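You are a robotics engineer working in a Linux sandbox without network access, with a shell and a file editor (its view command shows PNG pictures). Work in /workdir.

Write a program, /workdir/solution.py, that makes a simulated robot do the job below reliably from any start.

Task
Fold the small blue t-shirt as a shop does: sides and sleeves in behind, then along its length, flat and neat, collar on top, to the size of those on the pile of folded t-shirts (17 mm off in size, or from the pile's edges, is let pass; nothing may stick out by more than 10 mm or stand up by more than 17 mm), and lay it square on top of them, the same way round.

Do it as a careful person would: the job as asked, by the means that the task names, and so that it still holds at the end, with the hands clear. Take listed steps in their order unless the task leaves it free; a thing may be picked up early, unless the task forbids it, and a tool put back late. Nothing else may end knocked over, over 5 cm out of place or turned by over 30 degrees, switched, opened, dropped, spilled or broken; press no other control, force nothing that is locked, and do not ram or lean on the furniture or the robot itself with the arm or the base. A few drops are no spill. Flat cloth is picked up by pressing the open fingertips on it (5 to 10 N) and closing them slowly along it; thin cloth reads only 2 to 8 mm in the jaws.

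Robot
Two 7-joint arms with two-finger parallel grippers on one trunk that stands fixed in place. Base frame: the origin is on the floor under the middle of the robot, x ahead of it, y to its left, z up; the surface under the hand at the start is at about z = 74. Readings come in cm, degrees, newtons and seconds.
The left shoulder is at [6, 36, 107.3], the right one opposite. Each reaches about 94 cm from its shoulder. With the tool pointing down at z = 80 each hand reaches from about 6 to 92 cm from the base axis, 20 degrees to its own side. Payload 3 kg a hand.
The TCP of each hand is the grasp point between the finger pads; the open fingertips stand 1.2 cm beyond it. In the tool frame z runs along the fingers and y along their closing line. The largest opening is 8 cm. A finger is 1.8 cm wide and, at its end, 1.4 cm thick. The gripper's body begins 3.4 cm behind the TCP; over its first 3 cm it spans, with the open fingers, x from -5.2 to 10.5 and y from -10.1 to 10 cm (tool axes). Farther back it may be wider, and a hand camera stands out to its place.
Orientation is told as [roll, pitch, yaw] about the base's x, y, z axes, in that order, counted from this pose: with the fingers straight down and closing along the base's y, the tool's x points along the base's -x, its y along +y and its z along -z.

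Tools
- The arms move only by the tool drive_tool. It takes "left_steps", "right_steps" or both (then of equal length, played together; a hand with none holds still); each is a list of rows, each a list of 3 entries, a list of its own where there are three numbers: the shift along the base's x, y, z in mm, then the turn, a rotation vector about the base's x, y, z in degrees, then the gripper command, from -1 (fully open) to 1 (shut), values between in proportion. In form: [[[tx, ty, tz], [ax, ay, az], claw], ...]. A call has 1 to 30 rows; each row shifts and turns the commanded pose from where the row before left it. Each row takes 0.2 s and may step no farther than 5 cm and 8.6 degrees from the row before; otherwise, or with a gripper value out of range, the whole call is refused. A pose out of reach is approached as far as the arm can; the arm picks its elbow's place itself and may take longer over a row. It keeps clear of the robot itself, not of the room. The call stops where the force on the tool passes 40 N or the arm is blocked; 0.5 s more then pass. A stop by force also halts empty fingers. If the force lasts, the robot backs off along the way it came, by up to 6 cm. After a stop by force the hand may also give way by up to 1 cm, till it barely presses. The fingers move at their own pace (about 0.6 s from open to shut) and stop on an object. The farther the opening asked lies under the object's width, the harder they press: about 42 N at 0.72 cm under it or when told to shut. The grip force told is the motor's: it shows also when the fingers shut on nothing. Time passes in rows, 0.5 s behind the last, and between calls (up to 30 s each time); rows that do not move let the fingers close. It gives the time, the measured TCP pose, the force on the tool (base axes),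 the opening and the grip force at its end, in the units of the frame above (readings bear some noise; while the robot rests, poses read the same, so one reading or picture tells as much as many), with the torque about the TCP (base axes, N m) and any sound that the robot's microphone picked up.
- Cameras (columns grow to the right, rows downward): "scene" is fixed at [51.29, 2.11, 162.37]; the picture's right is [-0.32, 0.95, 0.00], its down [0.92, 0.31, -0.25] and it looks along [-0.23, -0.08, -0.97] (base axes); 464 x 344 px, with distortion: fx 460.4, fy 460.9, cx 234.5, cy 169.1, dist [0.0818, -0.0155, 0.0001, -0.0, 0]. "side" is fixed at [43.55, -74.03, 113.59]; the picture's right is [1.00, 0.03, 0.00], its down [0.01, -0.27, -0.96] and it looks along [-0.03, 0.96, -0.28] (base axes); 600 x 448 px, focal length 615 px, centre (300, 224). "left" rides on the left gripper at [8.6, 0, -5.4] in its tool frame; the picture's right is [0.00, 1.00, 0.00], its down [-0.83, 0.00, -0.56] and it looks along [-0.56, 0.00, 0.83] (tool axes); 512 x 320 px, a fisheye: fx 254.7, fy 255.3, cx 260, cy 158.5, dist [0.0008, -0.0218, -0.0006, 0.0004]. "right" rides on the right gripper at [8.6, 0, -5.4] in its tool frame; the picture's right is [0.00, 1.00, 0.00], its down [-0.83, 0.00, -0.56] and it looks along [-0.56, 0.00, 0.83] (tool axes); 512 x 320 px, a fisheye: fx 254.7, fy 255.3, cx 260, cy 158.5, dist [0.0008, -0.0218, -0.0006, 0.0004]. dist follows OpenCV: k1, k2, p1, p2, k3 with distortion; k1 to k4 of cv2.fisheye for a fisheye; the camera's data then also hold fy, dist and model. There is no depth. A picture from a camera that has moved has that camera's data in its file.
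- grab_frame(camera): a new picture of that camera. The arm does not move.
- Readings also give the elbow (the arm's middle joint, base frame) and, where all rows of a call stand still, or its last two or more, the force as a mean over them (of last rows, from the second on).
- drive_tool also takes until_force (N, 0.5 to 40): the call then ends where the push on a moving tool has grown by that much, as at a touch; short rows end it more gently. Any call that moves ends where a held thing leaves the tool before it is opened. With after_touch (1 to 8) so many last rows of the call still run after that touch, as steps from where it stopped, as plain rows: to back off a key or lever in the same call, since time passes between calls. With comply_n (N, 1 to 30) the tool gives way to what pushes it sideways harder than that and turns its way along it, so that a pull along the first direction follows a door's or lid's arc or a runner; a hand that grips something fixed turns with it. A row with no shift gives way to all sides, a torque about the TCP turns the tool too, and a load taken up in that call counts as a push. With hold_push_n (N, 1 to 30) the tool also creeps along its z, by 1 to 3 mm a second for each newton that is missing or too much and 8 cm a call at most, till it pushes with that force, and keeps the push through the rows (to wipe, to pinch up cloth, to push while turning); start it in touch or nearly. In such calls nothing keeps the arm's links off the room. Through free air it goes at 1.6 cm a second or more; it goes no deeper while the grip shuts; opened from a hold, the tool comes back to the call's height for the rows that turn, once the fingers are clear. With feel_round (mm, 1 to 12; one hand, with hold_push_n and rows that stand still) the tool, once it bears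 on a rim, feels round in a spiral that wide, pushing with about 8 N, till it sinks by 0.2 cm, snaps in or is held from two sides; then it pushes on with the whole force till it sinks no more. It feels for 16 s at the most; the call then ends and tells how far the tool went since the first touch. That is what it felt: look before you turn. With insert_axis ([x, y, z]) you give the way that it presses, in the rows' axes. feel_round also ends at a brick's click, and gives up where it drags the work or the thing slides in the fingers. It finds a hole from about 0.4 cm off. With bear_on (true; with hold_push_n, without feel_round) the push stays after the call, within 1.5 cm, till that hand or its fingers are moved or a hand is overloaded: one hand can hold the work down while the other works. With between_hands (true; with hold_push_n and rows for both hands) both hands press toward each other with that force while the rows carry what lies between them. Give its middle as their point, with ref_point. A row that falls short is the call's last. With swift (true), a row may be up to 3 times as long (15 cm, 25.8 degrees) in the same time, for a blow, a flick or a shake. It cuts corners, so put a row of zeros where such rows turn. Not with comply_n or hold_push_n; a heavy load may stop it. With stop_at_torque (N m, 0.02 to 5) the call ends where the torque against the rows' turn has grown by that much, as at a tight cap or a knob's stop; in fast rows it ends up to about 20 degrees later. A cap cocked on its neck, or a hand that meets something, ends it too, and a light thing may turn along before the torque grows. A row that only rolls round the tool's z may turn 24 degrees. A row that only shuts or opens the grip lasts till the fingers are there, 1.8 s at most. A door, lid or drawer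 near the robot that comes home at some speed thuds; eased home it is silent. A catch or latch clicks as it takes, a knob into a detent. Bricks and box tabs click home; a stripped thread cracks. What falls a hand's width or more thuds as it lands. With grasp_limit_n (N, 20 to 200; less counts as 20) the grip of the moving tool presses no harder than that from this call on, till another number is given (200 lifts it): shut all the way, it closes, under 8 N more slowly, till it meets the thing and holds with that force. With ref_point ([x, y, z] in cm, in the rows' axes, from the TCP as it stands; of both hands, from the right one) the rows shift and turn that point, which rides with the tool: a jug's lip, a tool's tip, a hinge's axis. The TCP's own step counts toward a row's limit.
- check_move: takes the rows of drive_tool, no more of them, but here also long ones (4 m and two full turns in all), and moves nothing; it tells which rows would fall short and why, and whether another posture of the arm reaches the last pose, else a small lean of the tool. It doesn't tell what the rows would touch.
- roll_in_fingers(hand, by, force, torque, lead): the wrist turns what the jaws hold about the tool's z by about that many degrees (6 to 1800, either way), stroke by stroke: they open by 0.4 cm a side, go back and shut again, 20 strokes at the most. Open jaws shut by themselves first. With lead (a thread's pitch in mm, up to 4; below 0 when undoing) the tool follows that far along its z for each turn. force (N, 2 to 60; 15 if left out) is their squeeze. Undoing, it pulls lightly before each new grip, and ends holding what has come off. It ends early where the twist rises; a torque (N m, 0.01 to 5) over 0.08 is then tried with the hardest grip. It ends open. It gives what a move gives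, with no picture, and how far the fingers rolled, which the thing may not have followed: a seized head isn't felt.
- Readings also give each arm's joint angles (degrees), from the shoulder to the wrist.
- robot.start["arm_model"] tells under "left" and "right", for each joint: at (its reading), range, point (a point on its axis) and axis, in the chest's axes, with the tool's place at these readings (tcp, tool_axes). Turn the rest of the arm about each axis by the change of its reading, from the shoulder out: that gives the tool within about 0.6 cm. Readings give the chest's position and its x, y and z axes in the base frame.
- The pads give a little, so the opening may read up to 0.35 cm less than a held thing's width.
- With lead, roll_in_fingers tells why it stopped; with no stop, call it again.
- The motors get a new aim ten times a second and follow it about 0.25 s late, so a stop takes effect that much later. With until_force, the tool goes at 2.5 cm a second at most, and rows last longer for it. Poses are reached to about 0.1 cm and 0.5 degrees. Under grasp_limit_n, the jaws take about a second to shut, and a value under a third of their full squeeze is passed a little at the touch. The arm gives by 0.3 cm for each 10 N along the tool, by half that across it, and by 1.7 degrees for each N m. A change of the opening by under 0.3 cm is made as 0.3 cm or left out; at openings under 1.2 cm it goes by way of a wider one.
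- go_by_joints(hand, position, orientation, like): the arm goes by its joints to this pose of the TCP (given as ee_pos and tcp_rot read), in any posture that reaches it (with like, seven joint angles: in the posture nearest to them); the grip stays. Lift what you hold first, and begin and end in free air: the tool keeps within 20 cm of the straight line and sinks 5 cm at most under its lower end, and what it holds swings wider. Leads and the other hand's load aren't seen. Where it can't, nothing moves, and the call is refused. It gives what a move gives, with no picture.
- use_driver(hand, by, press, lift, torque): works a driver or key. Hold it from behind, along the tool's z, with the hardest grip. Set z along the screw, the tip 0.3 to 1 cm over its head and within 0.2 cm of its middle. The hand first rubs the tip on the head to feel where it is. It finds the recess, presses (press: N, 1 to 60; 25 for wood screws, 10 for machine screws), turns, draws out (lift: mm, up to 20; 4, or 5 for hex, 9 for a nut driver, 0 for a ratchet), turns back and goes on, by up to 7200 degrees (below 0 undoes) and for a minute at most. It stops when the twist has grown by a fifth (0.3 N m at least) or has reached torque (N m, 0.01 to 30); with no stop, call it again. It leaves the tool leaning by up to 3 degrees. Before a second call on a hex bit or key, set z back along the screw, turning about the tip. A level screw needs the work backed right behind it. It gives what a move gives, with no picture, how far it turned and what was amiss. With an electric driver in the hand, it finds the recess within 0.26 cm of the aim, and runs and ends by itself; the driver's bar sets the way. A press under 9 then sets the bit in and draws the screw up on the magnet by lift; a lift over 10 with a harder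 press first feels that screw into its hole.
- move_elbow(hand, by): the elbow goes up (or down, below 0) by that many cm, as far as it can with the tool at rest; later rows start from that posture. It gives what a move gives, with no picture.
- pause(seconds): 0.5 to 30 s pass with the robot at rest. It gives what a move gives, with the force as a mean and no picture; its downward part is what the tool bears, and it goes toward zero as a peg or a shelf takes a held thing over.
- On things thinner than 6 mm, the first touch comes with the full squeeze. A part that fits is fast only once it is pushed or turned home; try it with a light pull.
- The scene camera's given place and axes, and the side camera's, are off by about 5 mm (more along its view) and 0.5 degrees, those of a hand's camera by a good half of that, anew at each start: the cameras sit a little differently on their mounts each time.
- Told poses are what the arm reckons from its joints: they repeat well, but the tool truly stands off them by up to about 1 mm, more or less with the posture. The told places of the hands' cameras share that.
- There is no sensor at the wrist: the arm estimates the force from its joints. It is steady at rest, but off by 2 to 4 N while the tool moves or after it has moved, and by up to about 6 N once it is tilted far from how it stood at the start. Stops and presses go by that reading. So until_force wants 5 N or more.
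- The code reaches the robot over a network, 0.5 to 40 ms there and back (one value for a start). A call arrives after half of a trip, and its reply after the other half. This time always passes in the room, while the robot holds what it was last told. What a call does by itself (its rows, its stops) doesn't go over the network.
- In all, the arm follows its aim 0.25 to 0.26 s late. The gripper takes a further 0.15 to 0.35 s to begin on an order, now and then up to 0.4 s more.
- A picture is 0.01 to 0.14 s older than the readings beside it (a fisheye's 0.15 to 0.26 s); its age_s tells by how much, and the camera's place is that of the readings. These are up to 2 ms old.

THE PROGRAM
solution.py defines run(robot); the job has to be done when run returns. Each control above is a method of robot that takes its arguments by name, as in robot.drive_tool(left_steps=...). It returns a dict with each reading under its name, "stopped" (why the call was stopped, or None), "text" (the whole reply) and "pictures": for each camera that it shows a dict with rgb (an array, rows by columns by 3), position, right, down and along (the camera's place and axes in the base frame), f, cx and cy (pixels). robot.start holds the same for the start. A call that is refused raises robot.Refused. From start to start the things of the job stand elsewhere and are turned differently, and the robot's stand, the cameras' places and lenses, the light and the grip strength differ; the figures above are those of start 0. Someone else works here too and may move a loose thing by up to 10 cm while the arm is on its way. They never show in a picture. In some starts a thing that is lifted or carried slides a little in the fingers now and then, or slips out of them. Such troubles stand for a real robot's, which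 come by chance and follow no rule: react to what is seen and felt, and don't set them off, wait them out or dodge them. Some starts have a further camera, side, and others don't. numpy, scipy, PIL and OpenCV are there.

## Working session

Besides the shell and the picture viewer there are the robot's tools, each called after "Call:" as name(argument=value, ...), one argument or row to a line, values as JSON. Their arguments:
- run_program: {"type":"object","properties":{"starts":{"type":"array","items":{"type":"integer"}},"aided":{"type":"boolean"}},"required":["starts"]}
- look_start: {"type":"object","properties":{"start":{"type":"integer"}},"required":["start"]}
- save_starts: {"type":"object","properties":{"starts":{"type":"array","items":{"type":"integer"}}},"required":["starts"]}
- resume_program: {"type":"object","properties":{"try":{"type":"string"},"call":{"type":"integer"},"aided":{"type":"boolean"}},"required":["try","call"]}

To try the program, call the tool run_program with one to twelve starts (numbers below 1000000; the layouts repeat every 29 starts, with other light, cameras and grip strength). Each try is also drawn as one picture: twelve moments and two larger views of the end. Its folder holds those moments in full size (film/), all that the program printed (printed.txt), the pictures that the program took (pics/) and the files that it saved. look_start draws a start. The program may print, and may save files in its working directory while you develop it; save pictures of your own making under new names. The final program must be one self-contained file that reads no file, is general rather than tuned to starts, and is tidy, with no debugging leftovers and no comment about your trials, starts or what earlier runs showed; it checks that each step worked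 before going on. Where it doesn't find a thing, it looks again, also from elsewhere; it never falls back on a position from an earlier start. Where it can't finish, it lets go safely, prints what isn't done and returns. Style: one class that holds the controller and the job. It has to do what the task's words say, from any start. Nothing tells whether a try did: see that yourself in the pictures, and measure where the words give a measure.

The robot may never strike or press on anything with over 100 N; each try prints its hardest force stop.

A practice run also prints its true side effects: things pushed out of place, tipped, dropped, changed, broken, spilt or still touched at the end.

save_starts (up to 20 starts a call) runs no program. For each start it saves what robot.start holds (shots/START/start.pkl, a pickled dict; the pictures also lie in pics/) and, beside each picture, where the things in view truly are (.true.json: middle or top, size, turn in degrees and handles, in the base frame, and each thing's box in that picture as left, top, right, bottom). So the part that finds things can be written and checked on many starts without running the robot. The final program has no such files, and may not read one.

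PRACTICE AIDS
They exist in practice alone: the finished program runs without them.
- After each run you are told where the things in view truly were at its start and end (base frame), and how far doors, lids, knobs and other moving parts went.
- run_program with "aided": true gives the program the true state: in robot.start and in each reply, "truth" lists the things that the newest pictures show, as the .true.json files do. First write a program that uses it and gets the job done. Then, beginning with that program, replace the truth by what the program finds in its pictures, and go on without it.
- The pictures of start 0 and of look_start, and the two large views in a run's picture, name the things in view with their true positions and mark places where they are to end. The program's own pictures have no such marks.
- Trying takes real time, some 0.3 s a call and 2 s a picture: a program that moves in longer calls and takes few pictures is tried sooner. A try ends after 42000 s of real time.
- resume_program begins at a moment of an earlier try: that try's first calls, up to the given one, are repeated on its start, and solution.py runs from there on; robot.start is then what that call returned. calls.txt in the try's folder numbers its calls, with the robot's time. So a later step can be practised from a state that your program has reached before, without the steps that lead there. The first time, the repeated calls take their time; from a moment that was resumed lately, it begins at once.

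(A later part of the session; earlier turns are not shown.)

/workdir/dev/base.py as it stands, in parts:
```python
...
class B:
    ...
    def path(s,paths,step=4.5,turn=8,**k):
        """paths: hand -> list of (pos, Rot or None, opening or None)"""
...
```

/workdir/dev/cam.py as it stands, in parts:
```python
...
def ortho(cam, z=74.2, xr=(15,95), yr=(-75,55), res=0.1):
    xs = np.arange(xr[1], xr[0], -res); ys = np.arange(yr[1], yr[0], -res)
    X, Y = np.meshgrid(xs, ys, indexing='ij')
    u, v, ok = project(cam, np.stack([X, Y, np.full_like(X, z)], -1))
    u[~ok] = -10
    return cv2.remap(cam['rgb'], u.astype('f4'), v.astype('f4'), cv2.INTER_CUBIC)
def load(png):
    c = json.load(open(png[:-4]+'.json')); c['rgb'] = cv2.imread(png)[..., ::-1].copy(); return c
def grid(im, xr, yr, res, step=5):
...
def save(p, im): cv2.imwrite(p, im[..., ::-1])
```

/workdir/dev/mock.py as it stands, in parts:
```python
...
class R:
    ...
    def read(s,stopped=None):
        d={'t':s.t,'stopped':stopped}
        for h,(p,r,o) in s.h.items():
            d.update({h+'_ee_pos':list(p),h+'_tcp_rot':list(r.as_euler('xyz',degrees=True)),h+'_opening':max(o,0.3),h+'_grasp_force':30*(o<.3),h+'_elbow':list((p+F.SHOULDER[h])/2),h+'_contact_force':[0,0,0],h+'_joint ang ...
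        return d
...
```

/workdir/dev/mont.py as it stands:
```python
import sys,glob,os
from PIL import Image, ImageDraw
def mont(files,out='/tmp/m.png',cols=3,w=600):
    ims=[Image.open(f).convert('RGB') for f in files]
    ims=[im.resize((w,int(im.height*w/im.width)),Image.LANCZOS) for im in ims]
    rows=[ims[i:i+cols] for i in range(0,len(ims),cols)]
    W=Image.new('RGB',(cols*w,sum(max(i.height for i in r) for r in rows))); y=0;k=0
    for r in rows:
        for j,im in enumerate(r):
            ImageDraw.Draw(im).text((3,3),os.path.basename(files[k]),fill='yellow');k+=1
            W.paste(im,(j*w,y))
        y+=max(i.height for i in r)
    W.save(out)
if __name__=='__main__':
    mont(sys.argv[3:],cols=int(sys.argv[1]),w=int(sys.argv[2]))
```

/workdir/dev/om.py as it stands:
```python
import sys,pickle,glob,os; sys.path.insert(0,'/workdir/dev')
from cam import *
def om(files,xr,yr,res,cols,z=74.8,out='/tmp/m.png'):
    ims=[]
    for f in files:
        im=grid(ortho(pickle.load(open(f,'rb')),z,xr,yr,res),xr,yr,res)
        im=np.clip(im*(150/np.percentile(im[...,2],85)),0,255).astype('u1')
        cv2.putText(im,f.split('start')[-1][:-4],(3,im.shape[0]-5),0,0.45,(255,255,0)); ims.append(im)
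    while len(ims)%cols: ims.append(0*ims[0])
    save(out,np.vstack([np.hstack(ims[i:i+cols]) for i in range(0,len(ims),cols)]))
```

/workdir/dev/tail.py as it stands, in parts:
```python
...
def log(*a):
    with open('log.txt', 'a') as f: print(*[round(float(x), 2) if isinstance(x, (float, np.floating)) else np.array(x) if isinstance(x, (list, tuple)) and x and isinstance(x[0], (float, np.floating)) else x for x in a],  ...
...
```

Call:
run_program(
  starts=[30,71,60,65,48,82,64,46],
  aided=true,
)

```text
start 30: the program ran to its end; ended at 44 s after 38 calls; force stops 1, the hardest at 50 N; side effects: none; picture: runs/012_start30/film.png
truly, at the start (base frame, cm): small blue t-shirt middle [53.0, 14.8, 74.2], its own corners (two of the hem, then the upper outer ends) [[29.2, -0.9, 74.2], [30.6, 32.4, 74.2], [65.6, 39.5, 74.3], [63.4, -10.9, 74.3]], the middle of its top edge [73.3, 13.9, 74.2], 100% lying open; folded red t-shirt middle [42.2, -36.5, 77.1], turned -119.0 degrees; box of laundry bluing middle [88.5, -41.0, 80.0], turned -85.0 degrees; folded yellow t-shirt middle [42.0, -35.7, 75.0], turned -121.0 degrees
truly, at the end (base frame, cm): small blue t-shirt middle [52.9, 17.2, 74.4], its own corners (two of the hem, then the upper outer ends) [[29.9, 11.6, 75.7], [30.4, 31.7, 74.2], [65.3, 38.9, 74.2], [63.7, 18.8, 75.2]], the middle of its top edge [72.9, 13.3, 74.2], 80% lying open
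EXC Trouble('the right hand fell short')

start 71: the program ran to its end; ended at 153 s after 88 calls; force stops 1, the hardest at 55 N; side effects: child tee is still touched; picture: runs/012_start71/film.png
truly, at the start (base frame, cm): small blue t-shirt middle [50.2, 17.1, 74.2], its own corners (two of the hem, then the upper outer ends) [[25.0, 3.8, 74.2], [29.6, 36.8, 74.2], [65.0, 40.5, 74.3], [58.1, -9.5, 74.3]], the middle of its top edge [70.3, 14.3, 74.2], 100% lying open; folded red t-shirt middle [38.6, -29.9, 77.1], turned -79.0 degrees; folded yellow t-shirt middle [38.5, -29.0, 75.0], turned -82.0 degrees
truly, at the end (base frame, cm): small blue t-shirt middle [37.1, -29.3, 78.8], its own corners (two of the hem, then the upper outer ends) [[45.8, -23.6, 77.8], [47.4, -29.3, 78.3], [40.2, -34.8, 79.1], [40.0, -33.9, 80.0]], the middle of its top edge [47.4, -26.3, 77.7], 27% lying open; folded red t-shirt middle [35.7, -34.0, 77.1], turned -77.0 degrees; folded yellow t-shirt middle [38.2, -29.4, 75.0], turned -82.0 degrees
EXC Trouble('the right hand fell short')

start 60: the program ran to its end; ended at 77 s after 56 calls; force stops 0; side effects: none; picture: runs/012_start60/film.png
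truly, at the start (base frame, cm): small blue t-shirt middle [50.8, -10.9, 74.2], its own corners (two of the hem, then the upper outer ends) [[27.0, -26.6, 74.2], [28.3, 6.6, 74.2], [63.3, 13.8, 74.3], [61.3, -36.6, 74.3]], the middle of its top edge [71.1, -11.8, 74.2], 100% lying open; folded red t-shirt middle [53.0, -50.2, 77.1], turned -103.0 degrees; folded yellow t-shirt middle [52.8, -50.1, 75.0], turned -105.0 degrees
truly, at the end (base frame, cm): small blue t-shirt middle [52.6, -8.3, 74.6], its own corners (two of the hem, then the upper outer ends) [[29.7, -8.2, 75.6], [31.2, -2.4, 75.5], [62.7, -14.8, 75.6], [64.3, -4.8, 74.7]], the middle of its top edge [72.3, -11.7, 74.2], 54% lying open; folded red t-shirt middle [53.0, -50.2, 77.1], turned -103.0 degrees; folded yellow t-shirt middle [52.8, -50.1, 75.0], turned -105.0 degrees
EXC Trouble('stopped in row 1 (left hand): the arm was blocked; the commanded pose is now the measured one')

start 65: the program ran to its end; ended at 173 s after 99 calls; force stops 0; side effects: none; picture: runs/012_start65/film.png
truly, at the start (base frame, cm): small blue t-shirt middle [60.2, 17.3, 74.2], its own corners (two of the hem, then the upper outer ends) [[40.9, -3.7, 74.2], [34.2, 28.9, 74.2], [66.3, 44.3, 74.3], [76.6, -5.1, 74.3]], the middle of its top edge [80.1, 21.4, 74.2], 100% lying open; folded red t-shirt middle [59.4, -35.4, 77.1], turned -121.0 degrees; folded yellow t-shirt middle [59.2, -34.6, 75.0], turned -124.0 degrees
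truly, at the end (base frame, cm): small blue t-shirt middle [59.0, -34.8, 79.2], its own corners (two of the hem, then the upper outer ends) [[68.6, -34.6, 79.1], [65.3, -41.6, 79.6], [64.8, -33.1, 79.1], [58.6, -40.8, 79.9]], the middle of its top edge [67.7, -42.5, 78.3], 30% lying open; folded red t-shirt middle [59.4, -35.4, 77.1], turned -121.0 degrees; folded yellow t-shirt middle [59.2, -34.6, 75.0], turned -124.0 degrees

start 48: the program ran to its end; ended at 144 s after 96 calls; force stops 0; side effects: none; picture: runs/012_start48/film.png
truly, at the start (base frame, cm): small blue t-shirt middle [60.4, 5.4, 74.2], its own corners (two of the hem, then the upper outer ends) [[37.0, -10.9, 74.2], [37.6, 22.4, 74.2], [72.3, 30.4, 74.3], [71.5, -20.0, 74.3]], the middle of its top edge [80.7, 5.0, 74.2], 100% lying open; folded red t-shirt middle [62.0, -37.5, 77.1], turned -84.0 degrees; folded yellow t-shirt middle [62.0, -36.8, 75.0], turned -87.0 degrees
truly, at the end (base frame, cm): small blue t-shirt middle [81.6, -12.6, 75.1], its own corners (two of the hem, then the upper outer ends) [[87.4, -6.5, 75.0], [90.5, -14.0, 74.9], [84.3, -8.0, 74.6], [85.7, -14.7, 75.0]], the middle of its top edge [92.1, -7.4, 74.7], 31% lying open; folded red t-shirt middle [62.0, -37.5, 77.1], turned -84.0 degrees; folded yellow t-shirt middle [62.0, -36.8, 75.0], turned -87.0 degrees; box of laundry bluing middle [103.5, -46.0, 80.0], turned -85.0 degrees
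EXC Trouble('the folded shirt does not slide to the pile')

start 82: the program ran to its end; ended at 155 s after 92 calls; force stops 0; side effects: none; picture: runs/012_start82/film.png
truly, at the start (base frame, cm): small blue t-shirt middle [43.3, 6.7, 74.2], its own corners (two of the hem, then the upper outer ends) [[20.2, -10.0, 74.2], [20.1, 23.3, 74.2], [54.7, 32.0, 74.3], [54.9, -18.5, 74.3]], the middle of its top edge [63.6, 6.7, 74.2], 100% lying open; folded red t-shirt middle [51.4, -38.6, 77.1], turned -56.0 degrees; folded yellow t-shirt middle [51.0, -38.7, 75.0], turned -59.0 degrees
truly, at the end (base frame, cm): small blue t-shirt middle [50.5, -38.2, 78.7], its own corners (two of the hem, then the upper outer ends) [[55.2, -30.9, 78.0], [59.7, -36.8, 78.6], [51.6, -32.5, 79.3], [55.9, -39.9, 79.5]], the middle of its top edge [59.2, -32.0, 76.2], 29% lying open; folded red t-shirt middle [50.1, -43.8, 77.1], turned -57.0 degrees

start 64: the program ran to its end; ended at 169 s after 98 calls; force stops 0; side effects: none; picture: runs/012_start64/film.png
truly, at the start (base frame, cm): small blue t-shirt middle [52.9, 6.8, 74.2], its own corners (two of the hem, then the upper outer ends) [[26.4, -3.6, 74.2], [34.5, 28.7, 74.2], [70.2, 28.5, 74.3], [57.8, -20.4, 74.3]], the middle of its top edge [72.6, 1.9, 74.2], 100% lying open; folded red t-shirt middle [53.9, -33.3, 77.1], turned -62.0 degrees; folded yellow t-shirt middle [53.6, -33.5, 75.0], turned -65.0 degrees
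truly, at the end (base frame, cm): small blue t-shirt middle [52.6, -33.2, 78.9], its own corners (two of the hem, then the upper outer ends) [[58.5, -24.8, 78.3], [62.3, -30.8, 78.7], [56.4, -32.7, 78.6], [57.2, -36.1, 79.5]], the middle of its top edge [62.2, -28.6, 77.5], 29% lying open; folded red t-shirt middle [52.2, -37.9, 77.1], turned -63.0 degrees; folded yellow t-shirt middle [53.6, -33.5, 75.0], turned -65.0 degrees

start 46: the program ran to its end; ended at 171 s after 96 calls; force stops 1, the hardest at 48 N; side effects: none; picture: runs/012_start46/film.png
truly, at the start (base frame, cm): small blue t-shirt middle [49.4, -4.8, 74.2], its own corners (two of the hem, then the upper outer ends) [[26.8, -22.2, 74.2], [25.7, 11.1, 74.2], [60.1, 20.8, 74.3], [61.7, -29.6, 74.3]], the middle of its top edge [69.7, -4.1, 74.2], 100% lying open; folded red t-shirt middle [45.8, -50.6, 77.1], turned -113.0 degrees; folded yellow t-shirt middle [45.6, -49.7, 75.0], turned -116.0 degrees
truly, at the end (base frame, cm): small blue t-shirt middle [45.2, -49.2, 78.8], its own corners (two of the hem, then the upper outer ends) [[55.3, -47.8, 77.4], [52.1, -55.7, 78.9], [47.2, -48.5, 78.7], [50.4, -45.3, 78.2]], the middle of its top edge [54.5, -53.8, 76.9], 29% lying open; folded red t-shirt middle [40.9, -52.4, 77.1], turned -113.0 degrees
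```

```bash
cd /workdir; for s in 30 71 60 65 48 82 64 46; do echo "== $s"; grep -v '^  t=\|^    J\|Tblue\|Tred\|^  look\|^inspect\|^close' runs/012_start$s/log.txt | grep -v '^  File\|^    \|Traceback\|^$' | cut -c1-330; done
```

```text
== 30
{}
red [ 42.25 -36.65 -27.83] 21.89 17.95
felt 74.29 77.77
red [ 42.04 -36.7  -27.61] 21.69 17.8
pinch [(0.34, 10.1), (0.27, 8.1)]
STOP {'right': array([ 64.47,  20.19,  83.6 , -12.12,   0.  ,   0.  ,   3.  ]), 'left': array([31.55, 13.02, 83.3 , -2.12,  0.  ,  0.  ,  3.  ])} t: 44.2
left_ee_pos: [31.61, 14.07, 79.26]
left_tcp_rot: [0.1, 0.0, -1.8]
left_contact_force: [0.9, -0.9, -0.5]
left_wrist_torque: [0.24, -0.08, 0.01]
left_opening: 3.0
left_grasp_force: 0.1
left_joint angles: [6.9, 10.2, 25.0, 164.0, -33.0, 8.1, 62.5]
left_elbow: [18.39, 31.0, 137.09]
right_ee_pos: [64.3, 20.32, 76.9]
right_tcp_rot: [-0.2, -5.6, -12.1]
right_contact_force: [-1.5, 2.3, -0.6]
right_wrist_torque: [-0.15, -0.25, -0.16]
right_opening: 2.96
right_grasp_force: 0.0
right_joint angles: [45.0, 83.8, 0.0, 26.4, -5.1, 67.1, 59.0]
right_elbow: [28.81, -13.09, 102.48]
right hand out of rea
<run_path>.ShirtFolder.Trouble: the right hand fell short
== 71
{'END_ROUND': 0.8}
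red [ 38.3  -30.01  12.06] 21.59 17.72
felt 74.23 77.59
red [ 38.06 -30.11  11.91] 21.39 17.54
make room [27.12 20.05 -7.8 ] [28.96 15.49 -3.8 ]
pinch [(0.37, 8.1), (0.26, 10.5)]
side right [-8.78 -0.31] 9.92
pinch [(0.3, 8.0), (0.55, 9.7)]
side left [ 9.73 -0.39] 9.91
strip [28.89 15.12 -2.76] [19.56 18.37]
strip goal [28.89 15.12 -2.76] [32.89 10.12 -2.76]
strip [32.45 10.17 -2.29] 0.91 [19.64 18.94]
pinch [(0.41, 42.3), (0.63, 6.4)]
blue [ 41.85  10.18 179.65] 22.09 18.84
red [ 38.05 -30.12  11.84] 21.3 17.53
stage 0 [58.13 -4.57 11.84]
blue [41.8   9.82 17.99] 22.25 18.9
blue [58.01 -4.51 12.1 ] 22.38 18.88
elbow right
pinch [(0.59, 21.7)]
STOP {'right': array([ 29.26, -41.3 ,  87.6 , -38.16,   0.  ,   0.  ,   3.  ])} t: 152.8
left_ee_pos: [59.96, 42.73, 101.04]
left_tcp_rot: [0.1, 0.0, -0.2]
left_contact_force: [0.5, -0.3, 0.7]
left_wrist_torque: [0.03, 0.04, -0.03]
left_opening: 4.0
left_grasp_force: 0.0
left_joint angles: [-63.1, 5.8, 56.9, 123.9, -6.3, 53.1, -2.8]
left_elbow: [15.61, 39.69, 138.31]
right_ee_pos: [29.73, -41.13, 80.57]
right_tcp_rot: [0.1, -0.2, -38.1]
right_contact_force: [-1.6, 2.1, 1.5]
right_wrist_torque: [-0.05, -0.1, -0.07]
right_opening: 3.03
right_grasp_force: 0.3
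right_joint angles: [103.0, 40.5, -82.5, 173.7, 90.3, 40.0, -29.4]
right_elbow: [9.18, -13.39, 130.59]
right hand out
<run_path>.ShirtFolder.Trouble: the right hand fell short
== 60
{'PAT': 1.0}
red [ 52.78 -50.22 -11.55] 21.69 17.69
felt 74.24 78.02
red [ 52.65 -50.21 -11.63] 21.51 17.55
pinch [(0.53, 7.4), (0.24, 35.6)]
side right [-8.85 -0.52] 9.67
pinch [(0.32, 5.9), (0.28, 35.8)]
side left [ 9.48 -0.06] 9.83
strip [ 27.42 -10.84  -1.33] [18.77 18.67]
strip goal [ 27.42 -10.84  -1.33] [29.71 -4.73 -9.33]
strip [29.07 -4.83 -8.91] 0.91 [18.69 17.78]
STOP {'left': array([ 71.63,  -3.91,  75.3 , -98.91,  -2.96,   0.46,   4.6 ]), 'right': array([ 69.3 , -18.73,  75.3 ,  81.09,  -2.96,   0.46,   4.6 ])} t: 77.4
left_ee_pos: [61.79, 5.36, 95.13]
left_tcp_rot: [0.2, 0.1, -99.1]
left_contact_force: [0.4, -0.8, 1.3]
left_wrist_torque: [0.0, 0.07, -0.05]
left_opening: 4.58
left_grasp_force: 0.2
left_joint angles: [-32.9, 66.7, 84.5, 101.3, -68.1, 80.5, -33.8]
left_elbow: [35.09, 45.09, 119.1]
right_ee_pos: [56.78, -24.54, 95.1]
right_tcp_rot: [0.2, 0.0, 80.5]
right_contact_force: [-1.9, -0.4, 2.5]
right_wrist_torque: [-0.01, -0.11, -0.07]
right_opening: 4.58
right_grasp_force: 0.0
right_joint angles: [18.6, 4.9, -5.8, 131.7, 0.8, 43.5, -68.4]
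right_elbow: [16.62, -33.31, 138.11]
left joints allow 
<run_path>.ShirtFolder.Trouble: stopped in row 1 (left hand): the arm was blocked; the commanded pose is now the measured one
== 65
{}
red [ 59.39 -35.33 -30.52] 22.14 18.26
felt 74.28 78.03
red [ 59.17 -35.42 -30.22] 21.92 18.08
make room [37.65 12.46 11.75] [35.23  5.56  3.75]
pinch [(0.41, 6.8), (0.31, 6.2)]
side right [-8.81  0.06] 10.51
pinch [(0.24, 34.7), (0.37, 34.9)]
side left [ 9.82 -0.57] 10.05
strip [35.34  5.84  2.53] [19.34 19.  ]
strip goal [35.34  5.84  2.53] [34.34  4.84  2.53]
strip [33.96  5.17  1.79] 0.7 [18.7  19.93]
pinch [(0.37, 35.4), (0.37, 35.1)]
blue [ 43.35   5.61 185.96] 21.2 19.46
red [ 59.2  -35.42 -30.21] 21.93 18.08
stage 30 [ 88.52 -26.15  -0.21]
elbow right
blue [51.46  5.86  1.8 ] 22.3 19.59
blue [ 88.51 -26.28  -0.49] 22.43 19.63
pinch [(0.58, 35.3)]
blue [ 59.79 -35.15 -29.25] 22.27 20.26
blue [ 59.74 -35.13 -29.26] 22.39 20.25
elbow right
blue [ 59.76 -35.07 -29.19] 22.39 20.25
== 48
{'END_LAY': 2.0}
red [ 61.59 -37.44   7.21] 22.03 18.01
felt 74.17 78.06
red [ 61.55 -37.34   6.96] 21.92 17.98
pinch [(0.24, 36.9), (0.23, 36.6)]
side right [-9.66  0.34] 11.28
pinch [(0.28, 8.7), (0.29, 8.8)]
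side left [11.3  -1.07] 11.23
strip [36.7   6.3  -0.91] [20.89 19.35]
strip goal [36.7   6.3  -0.91] [36.7   3.3  -0.91]
elbow left
strip [36.71  2.95 -0.92] 0.81 [20.95 19.52]
pinch [(0.37, 37.1), (0.39, 36.8)]
elbow left
blue [ 45.08   3.55 178.47] 23.52 20.24
red [ 61.54 -37.34   6.98] 21.94 17.97
stage 0 [ 84.05 -13.21   6.98]
blue [51.96  3.13 29.51] 23.36 20.19
blue [ 81.19 -11.48  23.62] 23.48 20.33
blue [ 81.62 -11.95  23.43] 23.24 20.15
blue [ 82.23 -12.09  22.96] 23.43 20.27
blue [ 82.29 -12.16  22.32] 23.38 20.22
<run_path>.ShirtFolder.Trouble: the folded shirt does not slide to the pile
== 82
{}
red [ 51.68 -38.69  35.08] 22.03 17.99
felt 74.19 77.92
red [ 51.38 -38.51  34.78] 21.83 17.9
pinch [(0.26, 31.3), (0.26, 8.3)]
side right [-9.13  0.49] 10.13
pinch [(0.32, 5.7), (0.34, 4.4)]
side left [10.86 -1.5 ] 10.84
strip [20.01  6.88 -0.43] [20.36 18.54]
strip goal [20.01  6.88 -0.43] [28.05  3.31  3.57]
strip [27.74  3.08  4.34] 0.87 [19.84 18.66]
pinch [(0.35, 30.5), (0.46, 30.6)]
blue [ 35.43   3.6  183.15] 22.61 19.82
red [ 51.52 -38.56  34.76] 21.87 17.92
stage 0 [60.19 -6.72 34.76]
blue [36.52  4.1  39.55] 22.64 20.05
blue [60.06 -6.62 34.45] 22.72 20.12
pinch [(0.61, 20.8)]
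blue [ 51.23 -38.24  35.6 ] 21.08 18.66
blue [ 51.1  -38.29  35.36] 21.23 18.64
blue [ 51.06 -38.22  35.5 ] 21.16 18.67
== 64
{'PULL_PRESS': 0.3}
red [ 53.5  -33.48  29.73] 21.68 17.75
felt 74.27 77.96
red [ 53.55 -33.58  29.63] 21.57 17.74
make room [ 29.87  12.37 -13.82] [ 29.87  16.37 -13.82]
pinch [(0.34, 6.9), (0.29, 7.8)]
side right [-9.04 -0.16] 9.67
pinch [(0.32, 13.9), (0.32, 33.0)]
side left [9.31 0.07] 9.75
strip [ 29.2   15.76 -13.42] [18.86 18.86]
strip goal [ 29.2   15.76 -13.42] [ 33.62  15.28 -17.42]
elbow left
elbow left
strip [ 33.94  15.31 -17.06] 0.86 [19.7  18.77]
pinch [(0.46, 9.7), (0.36, 32.5)]
blue [ 43.02  12.31 164.37] 22.48 18.52
red [ 53.58 -33.56  29.49] 21.59 17.67
stage 0 [64.97 -3.12 29.49]
blue [42.67 11.72 35.67] 22.23 18.77
blue [64.74 -2.85 29.2 ] 22.42 18.86
pinch [(0.53, 33.2)]
blue [ 53.08 -33.61  30.53] 20.68 18.66
blue [ 52.97 -33.61  30.49] 20.91 18.62
blue [ 52.87 -33.64  30.57] 20.8 18.6
== 46
{}
red [ 45.67 -50.5  -22.36] 22.32 18.33
felt 74.23 77.77
red [ 45.58 -50.52 -22.07] 22.13 18.16
pinch [(0.29, 8.9), (0.22, 44.0)]
side right [-9.52 -0.38] 10.75
pinch [(0.29, 7.4), (0.29, 10.4)]
side left [11.22 -1.54] 11.2
strip [26.17 -4.77  0.97] [20.84 19.2 ]
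strip goal [26.17 -4.77  0.97] [28.17 -3.77  0.97]
strip [27.88 -4.58  2.43] 0.89 [20.2  19.39]
pinch [(0.4, 43.8), (0.39, 16.4)]
blue [ 36.69  -3.78 185.05] 23.67 20.34
red [ 45.61 -50.55 -21.98] 22.13 18.17
stage 0 [ 77.46 -40.19 -21.98]
blue [ 42.02  -3.54 -20.73] 22.73 20.49
elbow right
blue [ 77.32 -40.04 -22.25] 22.91 20.48
elbow right
pinch [(0.6, 22.5)]
blue [ 45.21 -49.84 -19.92] 21.26 19.61
blue [ 45.05 -49.74 -19.87] 21.38 19.61
blue [ 45.06 -49.76 -20.03] 21.35 19.57
```

```bash
cd /workdir && rm -f /tmp/m.png; F=""; for s in 65 82 64 46; do F="$F $(ls runs/012_start$s/*_right.png | grep -v end | tail -6 | head -4)"; done; python3 dev/mont.py 4 460 $F; for s in 65 82 64 46; do grep 'Tblue\|Tred' runs/012_start$s/log.txt | tail -8 | cut -c1-260; echo; done
```

```text
  Tblue [ 87.6 -26.5  75.2] [[95.6, -22.0, 74.9], [96.2, -29.3, 75.7], [92.0, -22.2, 75.3], [90.2, -31.6, 75.6]] [ 98.6 -28.8  74.2] top 77.4 [[77.6, -35.5, 74.5], [97.7, -36.0, 75.9], [95.9, -16.2, 74.8], [78.2, -16.7, 74.7]]
  Tred [ 59.4 -35.4  77.1] -31.0
  Tblue [ 59.  -34.8  79.2] [[68.6, -34.6, 79.1], [65.3, -41.6, 79.6], [64.8, -33.1, 79.1], [58.6, -40.8, 79.9]] [ 67.6 -42.5  78.3] top 81.1 [[62.8, -48.6, 79.1], [71.9, -29.7, 78.0], [55.8, -21.7, 78.7], [46.2, -37.5, 78.5]]
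  Tred [ 59.4 -35.4  77.1] -31.0
  Tblue [ 59.  -34.8  79.2] [[68.6, -34.6, 79.1], [65.3, -41.6, 79.6], [64.8, -33.1, 79.1], [58.6, -40.8, 79.9]] [ 67.6 -42.5  78.3] top 80.9 [[62.8, -48.6, 79.1], [71.9, -29.6, 78.0], [55.2, -21.4, 79.4], [46.2, -37.5, 78.5]]
  Tred [ 59.4 -35.4  77.1] -31.0
  Tblue [ 59.  -34.8  79.2] [[68.6, -34.6, 79.1], [65.3, -41.6, 79.6], [64.8, -33.1, 79.1], [58.6, -40.8, 79.9]] [ 67.7 -42.5  78.3] top 80.9 [[62.8, -48.6, 79.1], [71.9, -29.6, 78.0], [55.2, -21.4, 79.4], [46.2, -37.5, 78.5]]
  Tred [ 59.4 -35.4  77.1] -31.0

  Tblue [59.1 -7.  75.1] [[63.9, 0.0, 74.9], [68.4, -6.3, 75.0], [60.5, -1.6, 75.4], [64.5, -8.5, 75.3]] [68.1  0.  74.2] top 77.4 [[56.4, -20.5, 75.7], [72.5, -5.8, 76.0], [62.3, 6.7, 74.9], [45.2, -5.2, 75.0]]
  Tred [ 51.4 -38.6  77.1] 34.0
  Tblue [ 50.5 -38.3  78.8] [[55.2, -30.9, 78.0], [59.7, -36.8, 78.6], [51.7, -32.5, 79.3], [55.9, -39.9, 79.5]] [ 59.3 -32.   76.3] top 80.7 [[48.3, -51.5, 79.6], [64.3, -38.9, 78.2], [53.5, -24.8, 76.7], [36.8, -37.1, 77.7]]
  Tred [ 50.1 -43.8  77.1] 33.0
  Tblue [ 50.5 -38.3  78.7] [[55.2, -30.9, 78.0], [59.7, -36.8, 78.6], [51.7, -32.5, 79.3], [55.9, -39.9, 79.5]] [ 59.3 -32.   76.3] top 80.6 [[48.2, -51.5, 79.5], [64.3, -38.9, 78.2], [53.5, -24.8, 76.6], [36.8, -37.1, 77.3]]
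  Tred [ 50.1 -43.8  77.1] 33.0
  Tblue [ 50.5 -38.2  78.7] [[55.2, -30.9, 78.0], [59.7, -36.8, 78.6], [51.6, -32.5, 79.3], [55.9, -39.9, 79.5]] [ 59.2 -32.   76.2] top 80.6 [[48.2, -51.5, 79.6], [64.3, -38.9, 78.2], [53.5, -24.8, 76.6], [36.8, -37.1, 77.3]]
  Tred [ 50.1 -43.8  77.1] 33.0

  Tblue [64.  -3.4 75.2] [[70.1, 4.1, 75.4], [73.3, -2.0, 75.7], [67.8, -3.8, 74.5], [68.4, -6.3, 75.4]] [73.8  1.6 74.2] top 77.3 [[59.6, -16.3, 75.2], [77.1, -6.2, 74.6], [69.1, 9.5, 75.7], [51.2, 0.7, 74.7]]
  Tred [ 53.9 -33.3  77.1] 28.0
  Tblue [ 52.7 -33.3  78.9] [[58.5, -24.8, 78.3], [62.3, -30.8, 78.6], [56.4, -32.7, 78.6], [57.2, -36.2, 79.5]] [ 62.3 -28.6  77.5] top 80.8 [[49.0, -46.0, 79.2], [66.2, -36.0, 78.7], [55.9, -19.7, 75.3], [40.0, -30.1, 77.2]]
  Tred [ 52.2 -37.9  77.1] 27.0
  Tblue [ 52.7 -33.2  78.9] [[58.5, -24.8, 78.3], [62.3, -30.8, 78.7], [56.4, -32.7, 78.6], [57.2, -36.2, 79.5]] [ 62.3 -28.6  77.5] top 80.8 [[49.0, -46.1, 79.2], [66.2, -36.0, 78.8], [55.9, -19.7, 75.2], [40.0, -29.8, 79.0]]
  Tred [ 52.2 -37.9  77.1] 27.0
  Tblue [ 52.6 -33.2  78.9] [[58.5, -24.8, 78.3], [62.3, -30.8, 78.7], [56.4, -32.7, 78.6], [57.2, -36.1, 79.5]] [ 62.2 -28.6  77.5] top 80.8 [[49.0, -46.1, 79.2], [66.2, -36.0, 78.8], [55.9, -19.7, 75.2], [39.9, -29.7, 78.9]]
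  Tred [ 52.2 -37.9  77.1] 27.0

  Tblue [ 76.6 -39.7  75.2] [[86.3, -39.2, 74.9], [82.7, -46.9, 75.4], [78.2, -39.9, 74.5], [81.6, -36.5, 74.8]] [ 86.6 -44.5  74.2] top 77.1 [[83.4, -51.5, 75.6], [89.8, -36.4, 75.0], [71.2, -27.3, 76.0], [63.7, -44.5, 74.6]]
  Tred [ 45.8 -50.6  77.1] -23.0
  Tblue [ 45.2 -49.2  78.9] [[55.3, -47.8, 77.4], [52.1, -55.8, 78.9], [47.2, -48.5, 78.7], [50.4, -45.3, 78.2]] [ 54.5 -53.9  76.9] top 81.0 [[51.8, -61.7, 78.7], [57.3, -42.9, 75.8], [39.0, -37.4, 78.4], [32.9, -54.7, 78.5]]
  Tred [ 40.9 -52.4  77.1] -23.0
  Tblue [ 45.2 -49.2  78.8] [[55.3, -47.8, 77.4], [52.1, -55.7, 78.9], [47.2, -48.5, 78.7], [50.4, -45.3, 78.2]] [ 54.5 -53.8  76.9] top 81.0 [[51.8, -61.7, 78.7], [57.3, -42.9, 75.7], [39.0, -37.3, 78.0], [32.9, -54.7, 78.5]]
  Tred [ 40.9 -52.4  77.1] -23.0
  Tblue [ 45.2 -49.2  78.8] [[55.3, -47.8, 77.4], [52.1, -55.7, 78.9], [47.2, -48.5, 78.7], [50.4, -45.3, 78.2]] [ 54.5 -53.8  76.9] top 81.0 [[51.8, -61.7, 78.7], [57.3, -42.9, 75.7], [39.0, -37.3, 77.9], [32.9, -54.7, 78.5]]
  Tred [ 40.9 -52.4  77.1] -23.0
```

View /tmp/m.png

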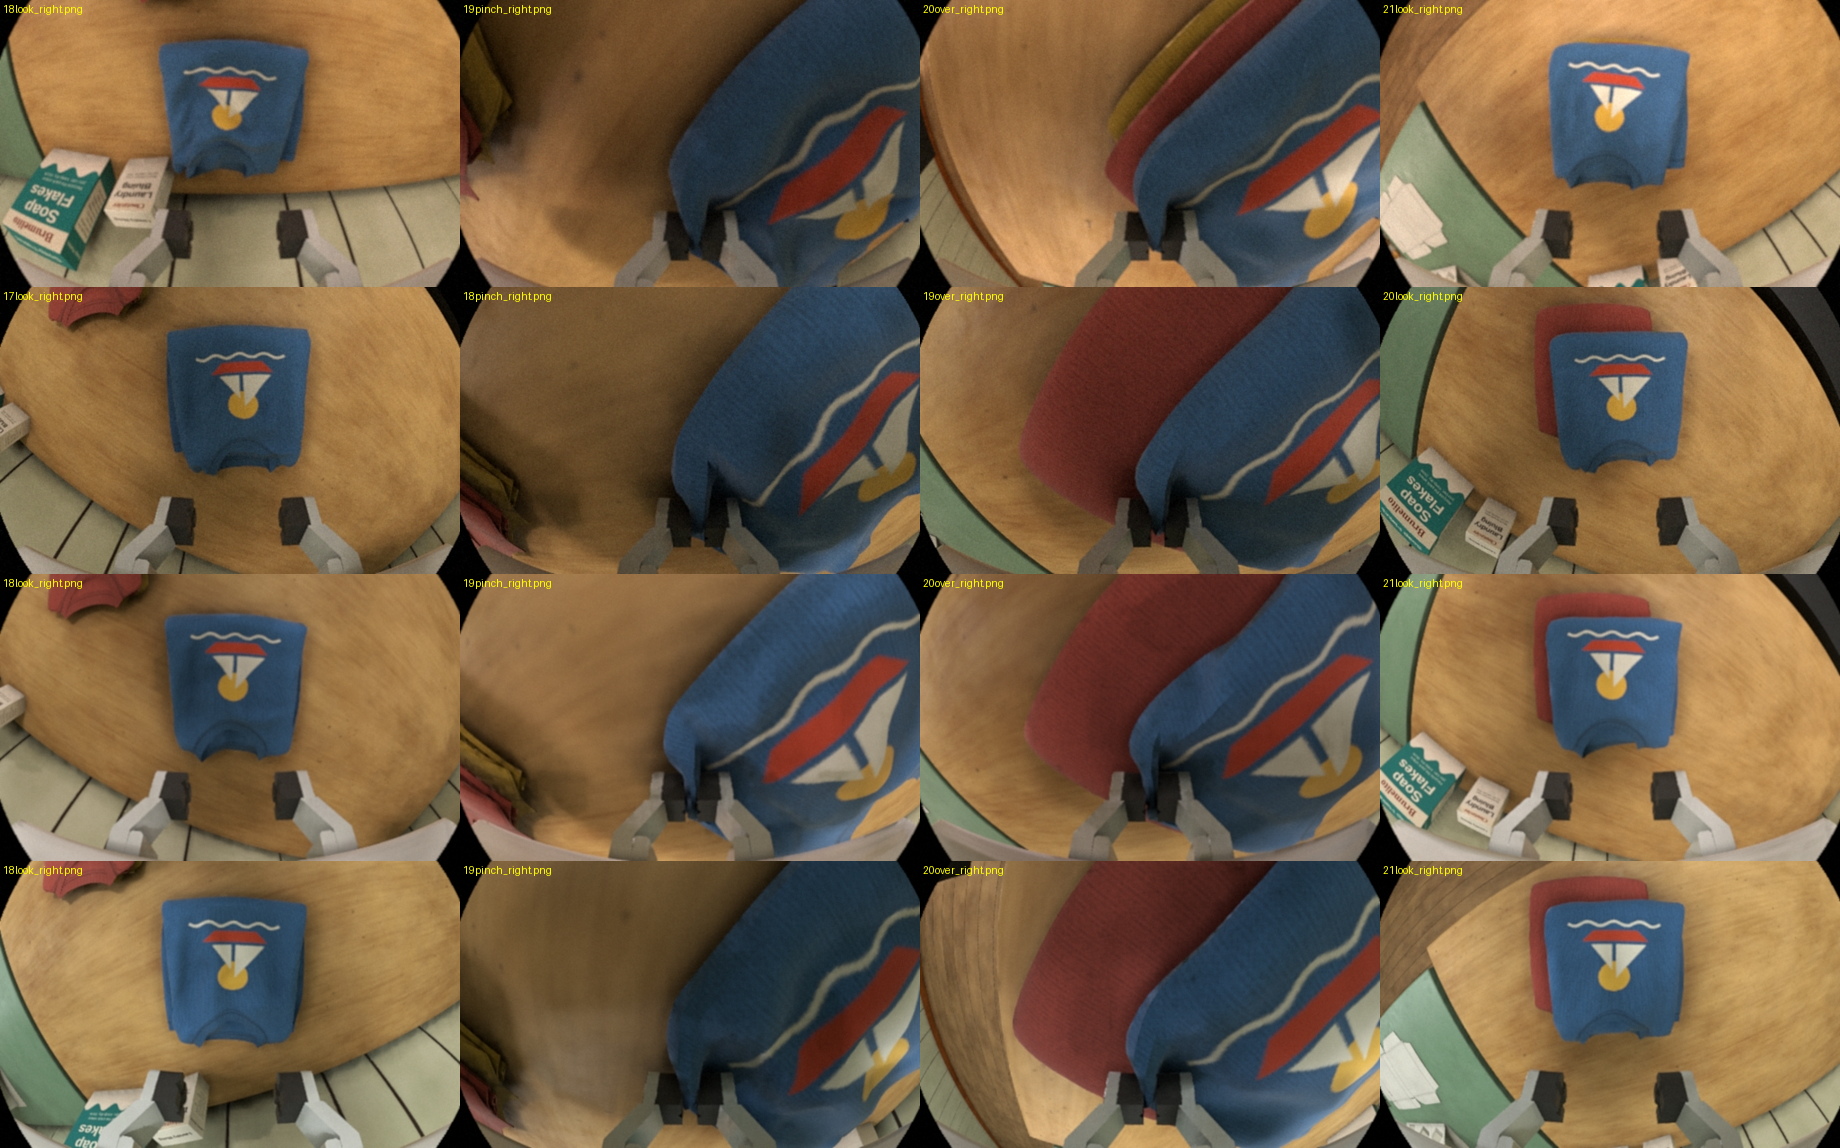

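```bash
cd /workdir
grep -h 'force' runs/012_start{30,71,46}/log.txt | grep '^  t=' | cut -c1-330; echo; grep -A3 -h 'left joints allow\|out of rea' runs/012_start{60,71}/log.txt | cut -c1-300; echo; grep -B3 -A2 -h '^elbow' runs/012_start{64,48}/log.txt | grep -v 'Tblue\|Tred' | cut -c1-260 | head -30; echo; grep '^    J' runs/012_start60/log.txt | cut -c1-90 | awk 'NR>3'
```

```text
  t=14.7 stopped in row 19 (right hand): the force on the tool passed its limit at 50 N (the readings are from after the stop); the commanded pose is now the measured one |r [42.16, -36.71, 78.97] err[0. 0. 0.] F[-5.3, 1.2, 4.4] o3.99 g0
  t=21.3 stopped in row 15 (left hand): the force on the tool changed by as much as was asked; the commanded pose now lies on the row's line, as far along as the tool got |l [50.41, 22.49, 75.59] err[0. 0. 0.] F[0.0, 0.1, 2.4] o3.99 g0
  t=11.4 stopped in row 20 (right hand): the force on the tool passed its limit at 55 N (the readings are from after the stop); the commanded pose is now the measured one |r [38.18, -30.08, 78.79] err[0. 0. 0.] F[-1.1, 2.7, 3.6] o4.00 g0
  t=18.2 stopped in row 15 (left hand): the force on the tool changed by as much as was asked; the commanded pose now lies on the row's line, as far along as the tool got |l [47.93, 25.31, 75.53] err[0. 0. 0.] F[0.5, 1.5, 2.4] o4.00 g0
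  t=13.0 stopped in row 19 (right hand): the force on the tool passed its limit at 48 N (the readings are from after the stop); the commanded pose is now the measured one |r [45.6, -50.47, 78.97] err[0. 0. 0.] F[-1.5, -1.0, 4.8] o3.97 g0
  t=19.7 stopped in row 15 (left hand): the force on the tool changed by as much as was asked; the commanded pose now lies on the row's line, as far along as the tool got |l [45.58, 3.12, 75.53] err[0. 0. 0.] F[1.0, 0.3, -0.1] o3.98 g0

left joints allow 
EXC Traceback (most recent call last):
  File "solution.py", line 519, in grasp
    self.pinch({hand: grips[hand] for hand in free}, height - 0.07 * attempt)

strip goal [ 29.2   15.76 -13.42] [ 33.62  15.28 -17.42]
  t=77.7  |l [61.24, 8.03, 82.75] err[-0.06 -0.07 -0.15] F[2.9, 0.2, -0.5] o8.00 g0 |r [37.91, 13.66, 82.89] err[-0.05 -0.02 -0.01] F[0.5, 3.2, 0.6] o7.96 g0
    J [31.89, 35.28, 127.19] [-9.8, 40.4, 38.4, 109.8, -36.4, 42.5, 36.7] [20.58, -18.9, 131.01] [45.1, 29.2, 12.0, 117.9, -10.5, 34.2, 78.0]
elbow left
  t=78.5  |l [61.25, 8.11, 82.76] err[-0.05  0.01 -0.14] F[3.1, 0.4, -0.6] o8.00 g0
    J [31.89, 35.28, 127.19] [-10.0, 40.3, 38.5, 110.0, -36.4, 42.2, 36.5]
--
    J [35.5, 38.39, 121.1] [-17.9, 55.9, 54.9, 96.9, -53.7, 57.1, 39.7] [21.71, -19.48, 130.7] [42.5, 29.7, 10.9, 114.9, -9.3, 36.2, 76.7]
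  t=87.0  |l [66.75, 20.74, 95.02] err[ 0.02  0.14 -0.18] F[1.9, 0.0, -0.5] o4.60 g0 |r [57.83, -7.99, 95.19] err[ 0.08  0.03 -0.01] F[-0.5, 2.7, -0.1] o4.58 g0
    J [29.9, 49.92, 124.59] [-47.0, 53.2, 75.6, 104.8, -55.5, 69.7, -60.4] [21.42, -30.41, 135.59] [11.3, 15.8, 17.8, 117.2, -6.4, 47.8, -39.8]
elbow left
  t=88.7  |l [66.69, 20.68, 95.01] err[-0.04  0.08 -0.19] F[1.6, -0.9, 0.6] o4.60 g0
    J [26.09, 37.7, 133.0] [-18.9, 25.4, 36.1, 108.2, -18.2, 52.4, -81.3]
--
    J [34.12, 28.41, 122.11] [8.2, 49.6, 24.9, 83.5, -24.1, 52.1, 39.3] [21.49, -23.29, 133.1] [36.0, 23.2, 8.2, 125.8, -6.5, 31.3, 50.0]
  t=73.4  |l [66.93, 17.77, 95.05] err[-0.01 -0.05 -0.15] F[-0.9, -1.1, -1.3] o4.58 g0 |r [66.44, -12.28, 95.17] err[-0.02 -0.1  -0.03] F[1.4, 0.1, 0.4] o4.55 g0
    J [27.92, 39.82, 131.2] [-26.1, 31.9, 48.3, 105.1, -28.3, 55.8, -56.4] [26.31, -31.2, 132.41] [7.2, 25.4, 15.9, 102.7, -8.4, 53.2, -62.5]
elbow left
  t=74.6  |l [66.93, 17.75, 95.03] err[-0.01 -0.07 -0.17] F[-0.7, -1.8, -0.5] o4.58 g0
    J [26.49, 35.7, 132.69] [-10.9, 25.7, 30.4, 105.9, -15.8, 52.6, -64.0]
--
    J [23.29, 42.1, 134.29] [-45.2, 27.6, 75.3, 152.0, -55.3, 33.0, -12.3] [16.5, -28.52, 137.32] [20.6, 9.1, 23.6, 149.6, -9.5, 22.2, -36.2]
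  t=92.3  |l [60.03, 35.67, 101.12] err[ 0.03 -0.13 -0.08] F[-1.1, -1.0, -0.2] o4.06 g0 |r [44.03, 2.7, 99.63] err[ 0.04 -0.13  0.  ] F[1.0, -0.6, 0.4] o3.97 g0
    J [16.61, 50.91, 134.41] [-81.5, 30.6, 88.2, 122.9, -35.5, 60.8, 25.5] [16.5, -28.52, 137.32] [21.5, 9.0, 22.3, 118.0, 5.7, 62.4, 41.9]
elbow left
  t=93.5  |l [60.03, 35.62, 101.09] err[ 0.03 -0.18 -0.11] F[-0.8, -0.1, -0.4] o4.06 g0
    J [15.8, 41.9, 137.89] [-75.9, 11.8, 78.2, 124.5, -14.1, 53.8, 10.5]

    J [25.21, -40.19, 133.4] [-9.9, 22.4, -6.0, 138.4, 7.1, 19.3, -22.4]
    J [19.31, -39.09, 137.0] [-8.1, 10.1, -8.6, 139.9, 3.1, 30.0, -19.4]
    J [24.29, 21.0, 129.8] [37.4, 31.9, 5.3, 121.1, -6.2, 27.0, 42.4]
    J [25.61, 19.9, 127.91] [38.0, 36.4, 4.5, 119.7, -6.8, 23.9, 42.9]
    J [22.31, 22.7, 132.29] [36.7, 25.6, 6.1, 122.6, -5.2, 31.7, 41.7]
    J [12.01, -38.1, 139.3] [-7.1, -3.5, -9.6, 128.8, -1.7, 66.8, -4.2]
    J [10.3, 32.12, 139.41] [29.8, -4.5, 8.8, 131.0, 9.0, 63.5, 31.7] [15.0, -34.6, 138.69
    J [18.19, 13.5, 127.5] [56.7, 37.4, 14.9, 99.0, -13.3, 48.1, 76.2] [24.49, -36.3, 134.
    J [19.61, 10.41, 122.42] [58.6, 48.1, 12.1, 96.7, -15.8, 39.6, 77.5] [30.51, -36.51, 1
    J [19.69, 11.01, 123.3] [57.9, 46.4, 12.0, 99.9, -15.9, 38.2, 77.1] [30.42, -35.9, 128
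    J [19.91, 14.9, 128.02] [52.7, 36.2, 12.1, 119.5, -16.0, 25.9, 74.8] [29.6, -24.1, 126
    J [27.4, -23.99, 128.9] [29.6, 34.0, -1.0, 106.9, 1.0, 39.3, 40.0] [17.51, 20.21, 133.
    J [21.29, 28.72, 135.2] [20.2, 16.7, 10.9, 103.5, 2.9, 70.8, 27.7] [1.29, -37.5, 139.6
    J [27.09, 29.41, 131.3] [14.5, 28.1, 8.1, 115.1, -1.3, 36.6, 11.0] [15.6, -25.4, 136.7
    J [31.6, 27.9, 126.01] [15.6, 40.6, 6.3, 111.7, -2.8, 27.5, 11.4] [20.61, -19.59, 131.
    J [31.5, 27.31, 125.8] [16.8, 41.0, 6.6, 110.8, -2.7, 27.9, 12.5] [20.4, -19.99, 131.9
    J [29.68, 15.49, 116.52] [40.2, 58.9, 2.8, 71.9, -3.2, 49.2, 51.8] [19.6, -23.6, 134.2
    J [28.89, 14.51, 116.4] [42.4, 59.3, 2.9, 60.3, -2.9, 60.5, 53.6] [11.91, -29.71, 138.
    J [21.01, 28.11, 135.18] [24.5, 16.7, 6.8, 103.3, 4.4, 70.9, 27.9] [0.39, -35.39, 139.
    J [28.6, 17.8, 122.31] [37.5, 48.1, 4.6, 82.6, -4.2, 49.8, 42.3] [15.8, -30.01, 137.92
    J [30.71, 20.51, 122.12] [28.0, 48.9, 14.7, 81.3, -14.0, 51.7, 37.4] [16.3, -27.61, 13
    J [26.5, 32.19, 132.39] [-2.5, 26.8, 34.9, 105.6, -19.0, 53.6, -58.3] [16.62, -33.31, 
    J [35.09, 45.09, 119.1] [-32.9, 66.7, 84.5, 101.3, -68.1, 80.5, -33.8] [16.62, -33.31,
```

```bash
cd /workdir && rm -f /tmp/m.png; python3 - <<'E'
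import sys,glob; sys.path.insert(0,'dev')
from om import *
fs=[]
for s in (48,82,46,64):
    L=open(f'runs/012_start{s}/log.txt').read().split('\n')
    last=None
    for l in L:
        if l.startswith('  look'): last=int(l.split()[1])
        if l.startswith('side'): fs.append((s,last))
ims=[]
import re
for s,n in fs:
    c={48:(37,6),82:(20,7),46:(26,-5),64:(29,11)}[s]
    xr,yr=(c[0]-5,c[0]+50),(c[1]-20,c[1]+28)
    a=[ortho(pickle.load(open(f'runs/012_start{s}/{n:02d}look_{h}.pkl','rb')),74.6,xr,yr,0.11) for h in('right','left')]
    im=a[0].copy(); m=a[1].sum(2)>0; m[int(len(m)*.55):]=False; im[m]=a[1][m]
    im=grid(im,xr,yr,0.11); im=np.clip(im*(170/np.percentile(im[...,2],85)),0,255).astype('u1'); cv2.putText(im,f'{s}-{n}',(40,40),0,.7,(255,255,0),2); ims.append(im[:498,:435])
save('/tmp/m.png',np.vstack([np.hstack(ims[0::2]),np.hstack(ims[1::2])]))
E
```

```text
(no output)
```

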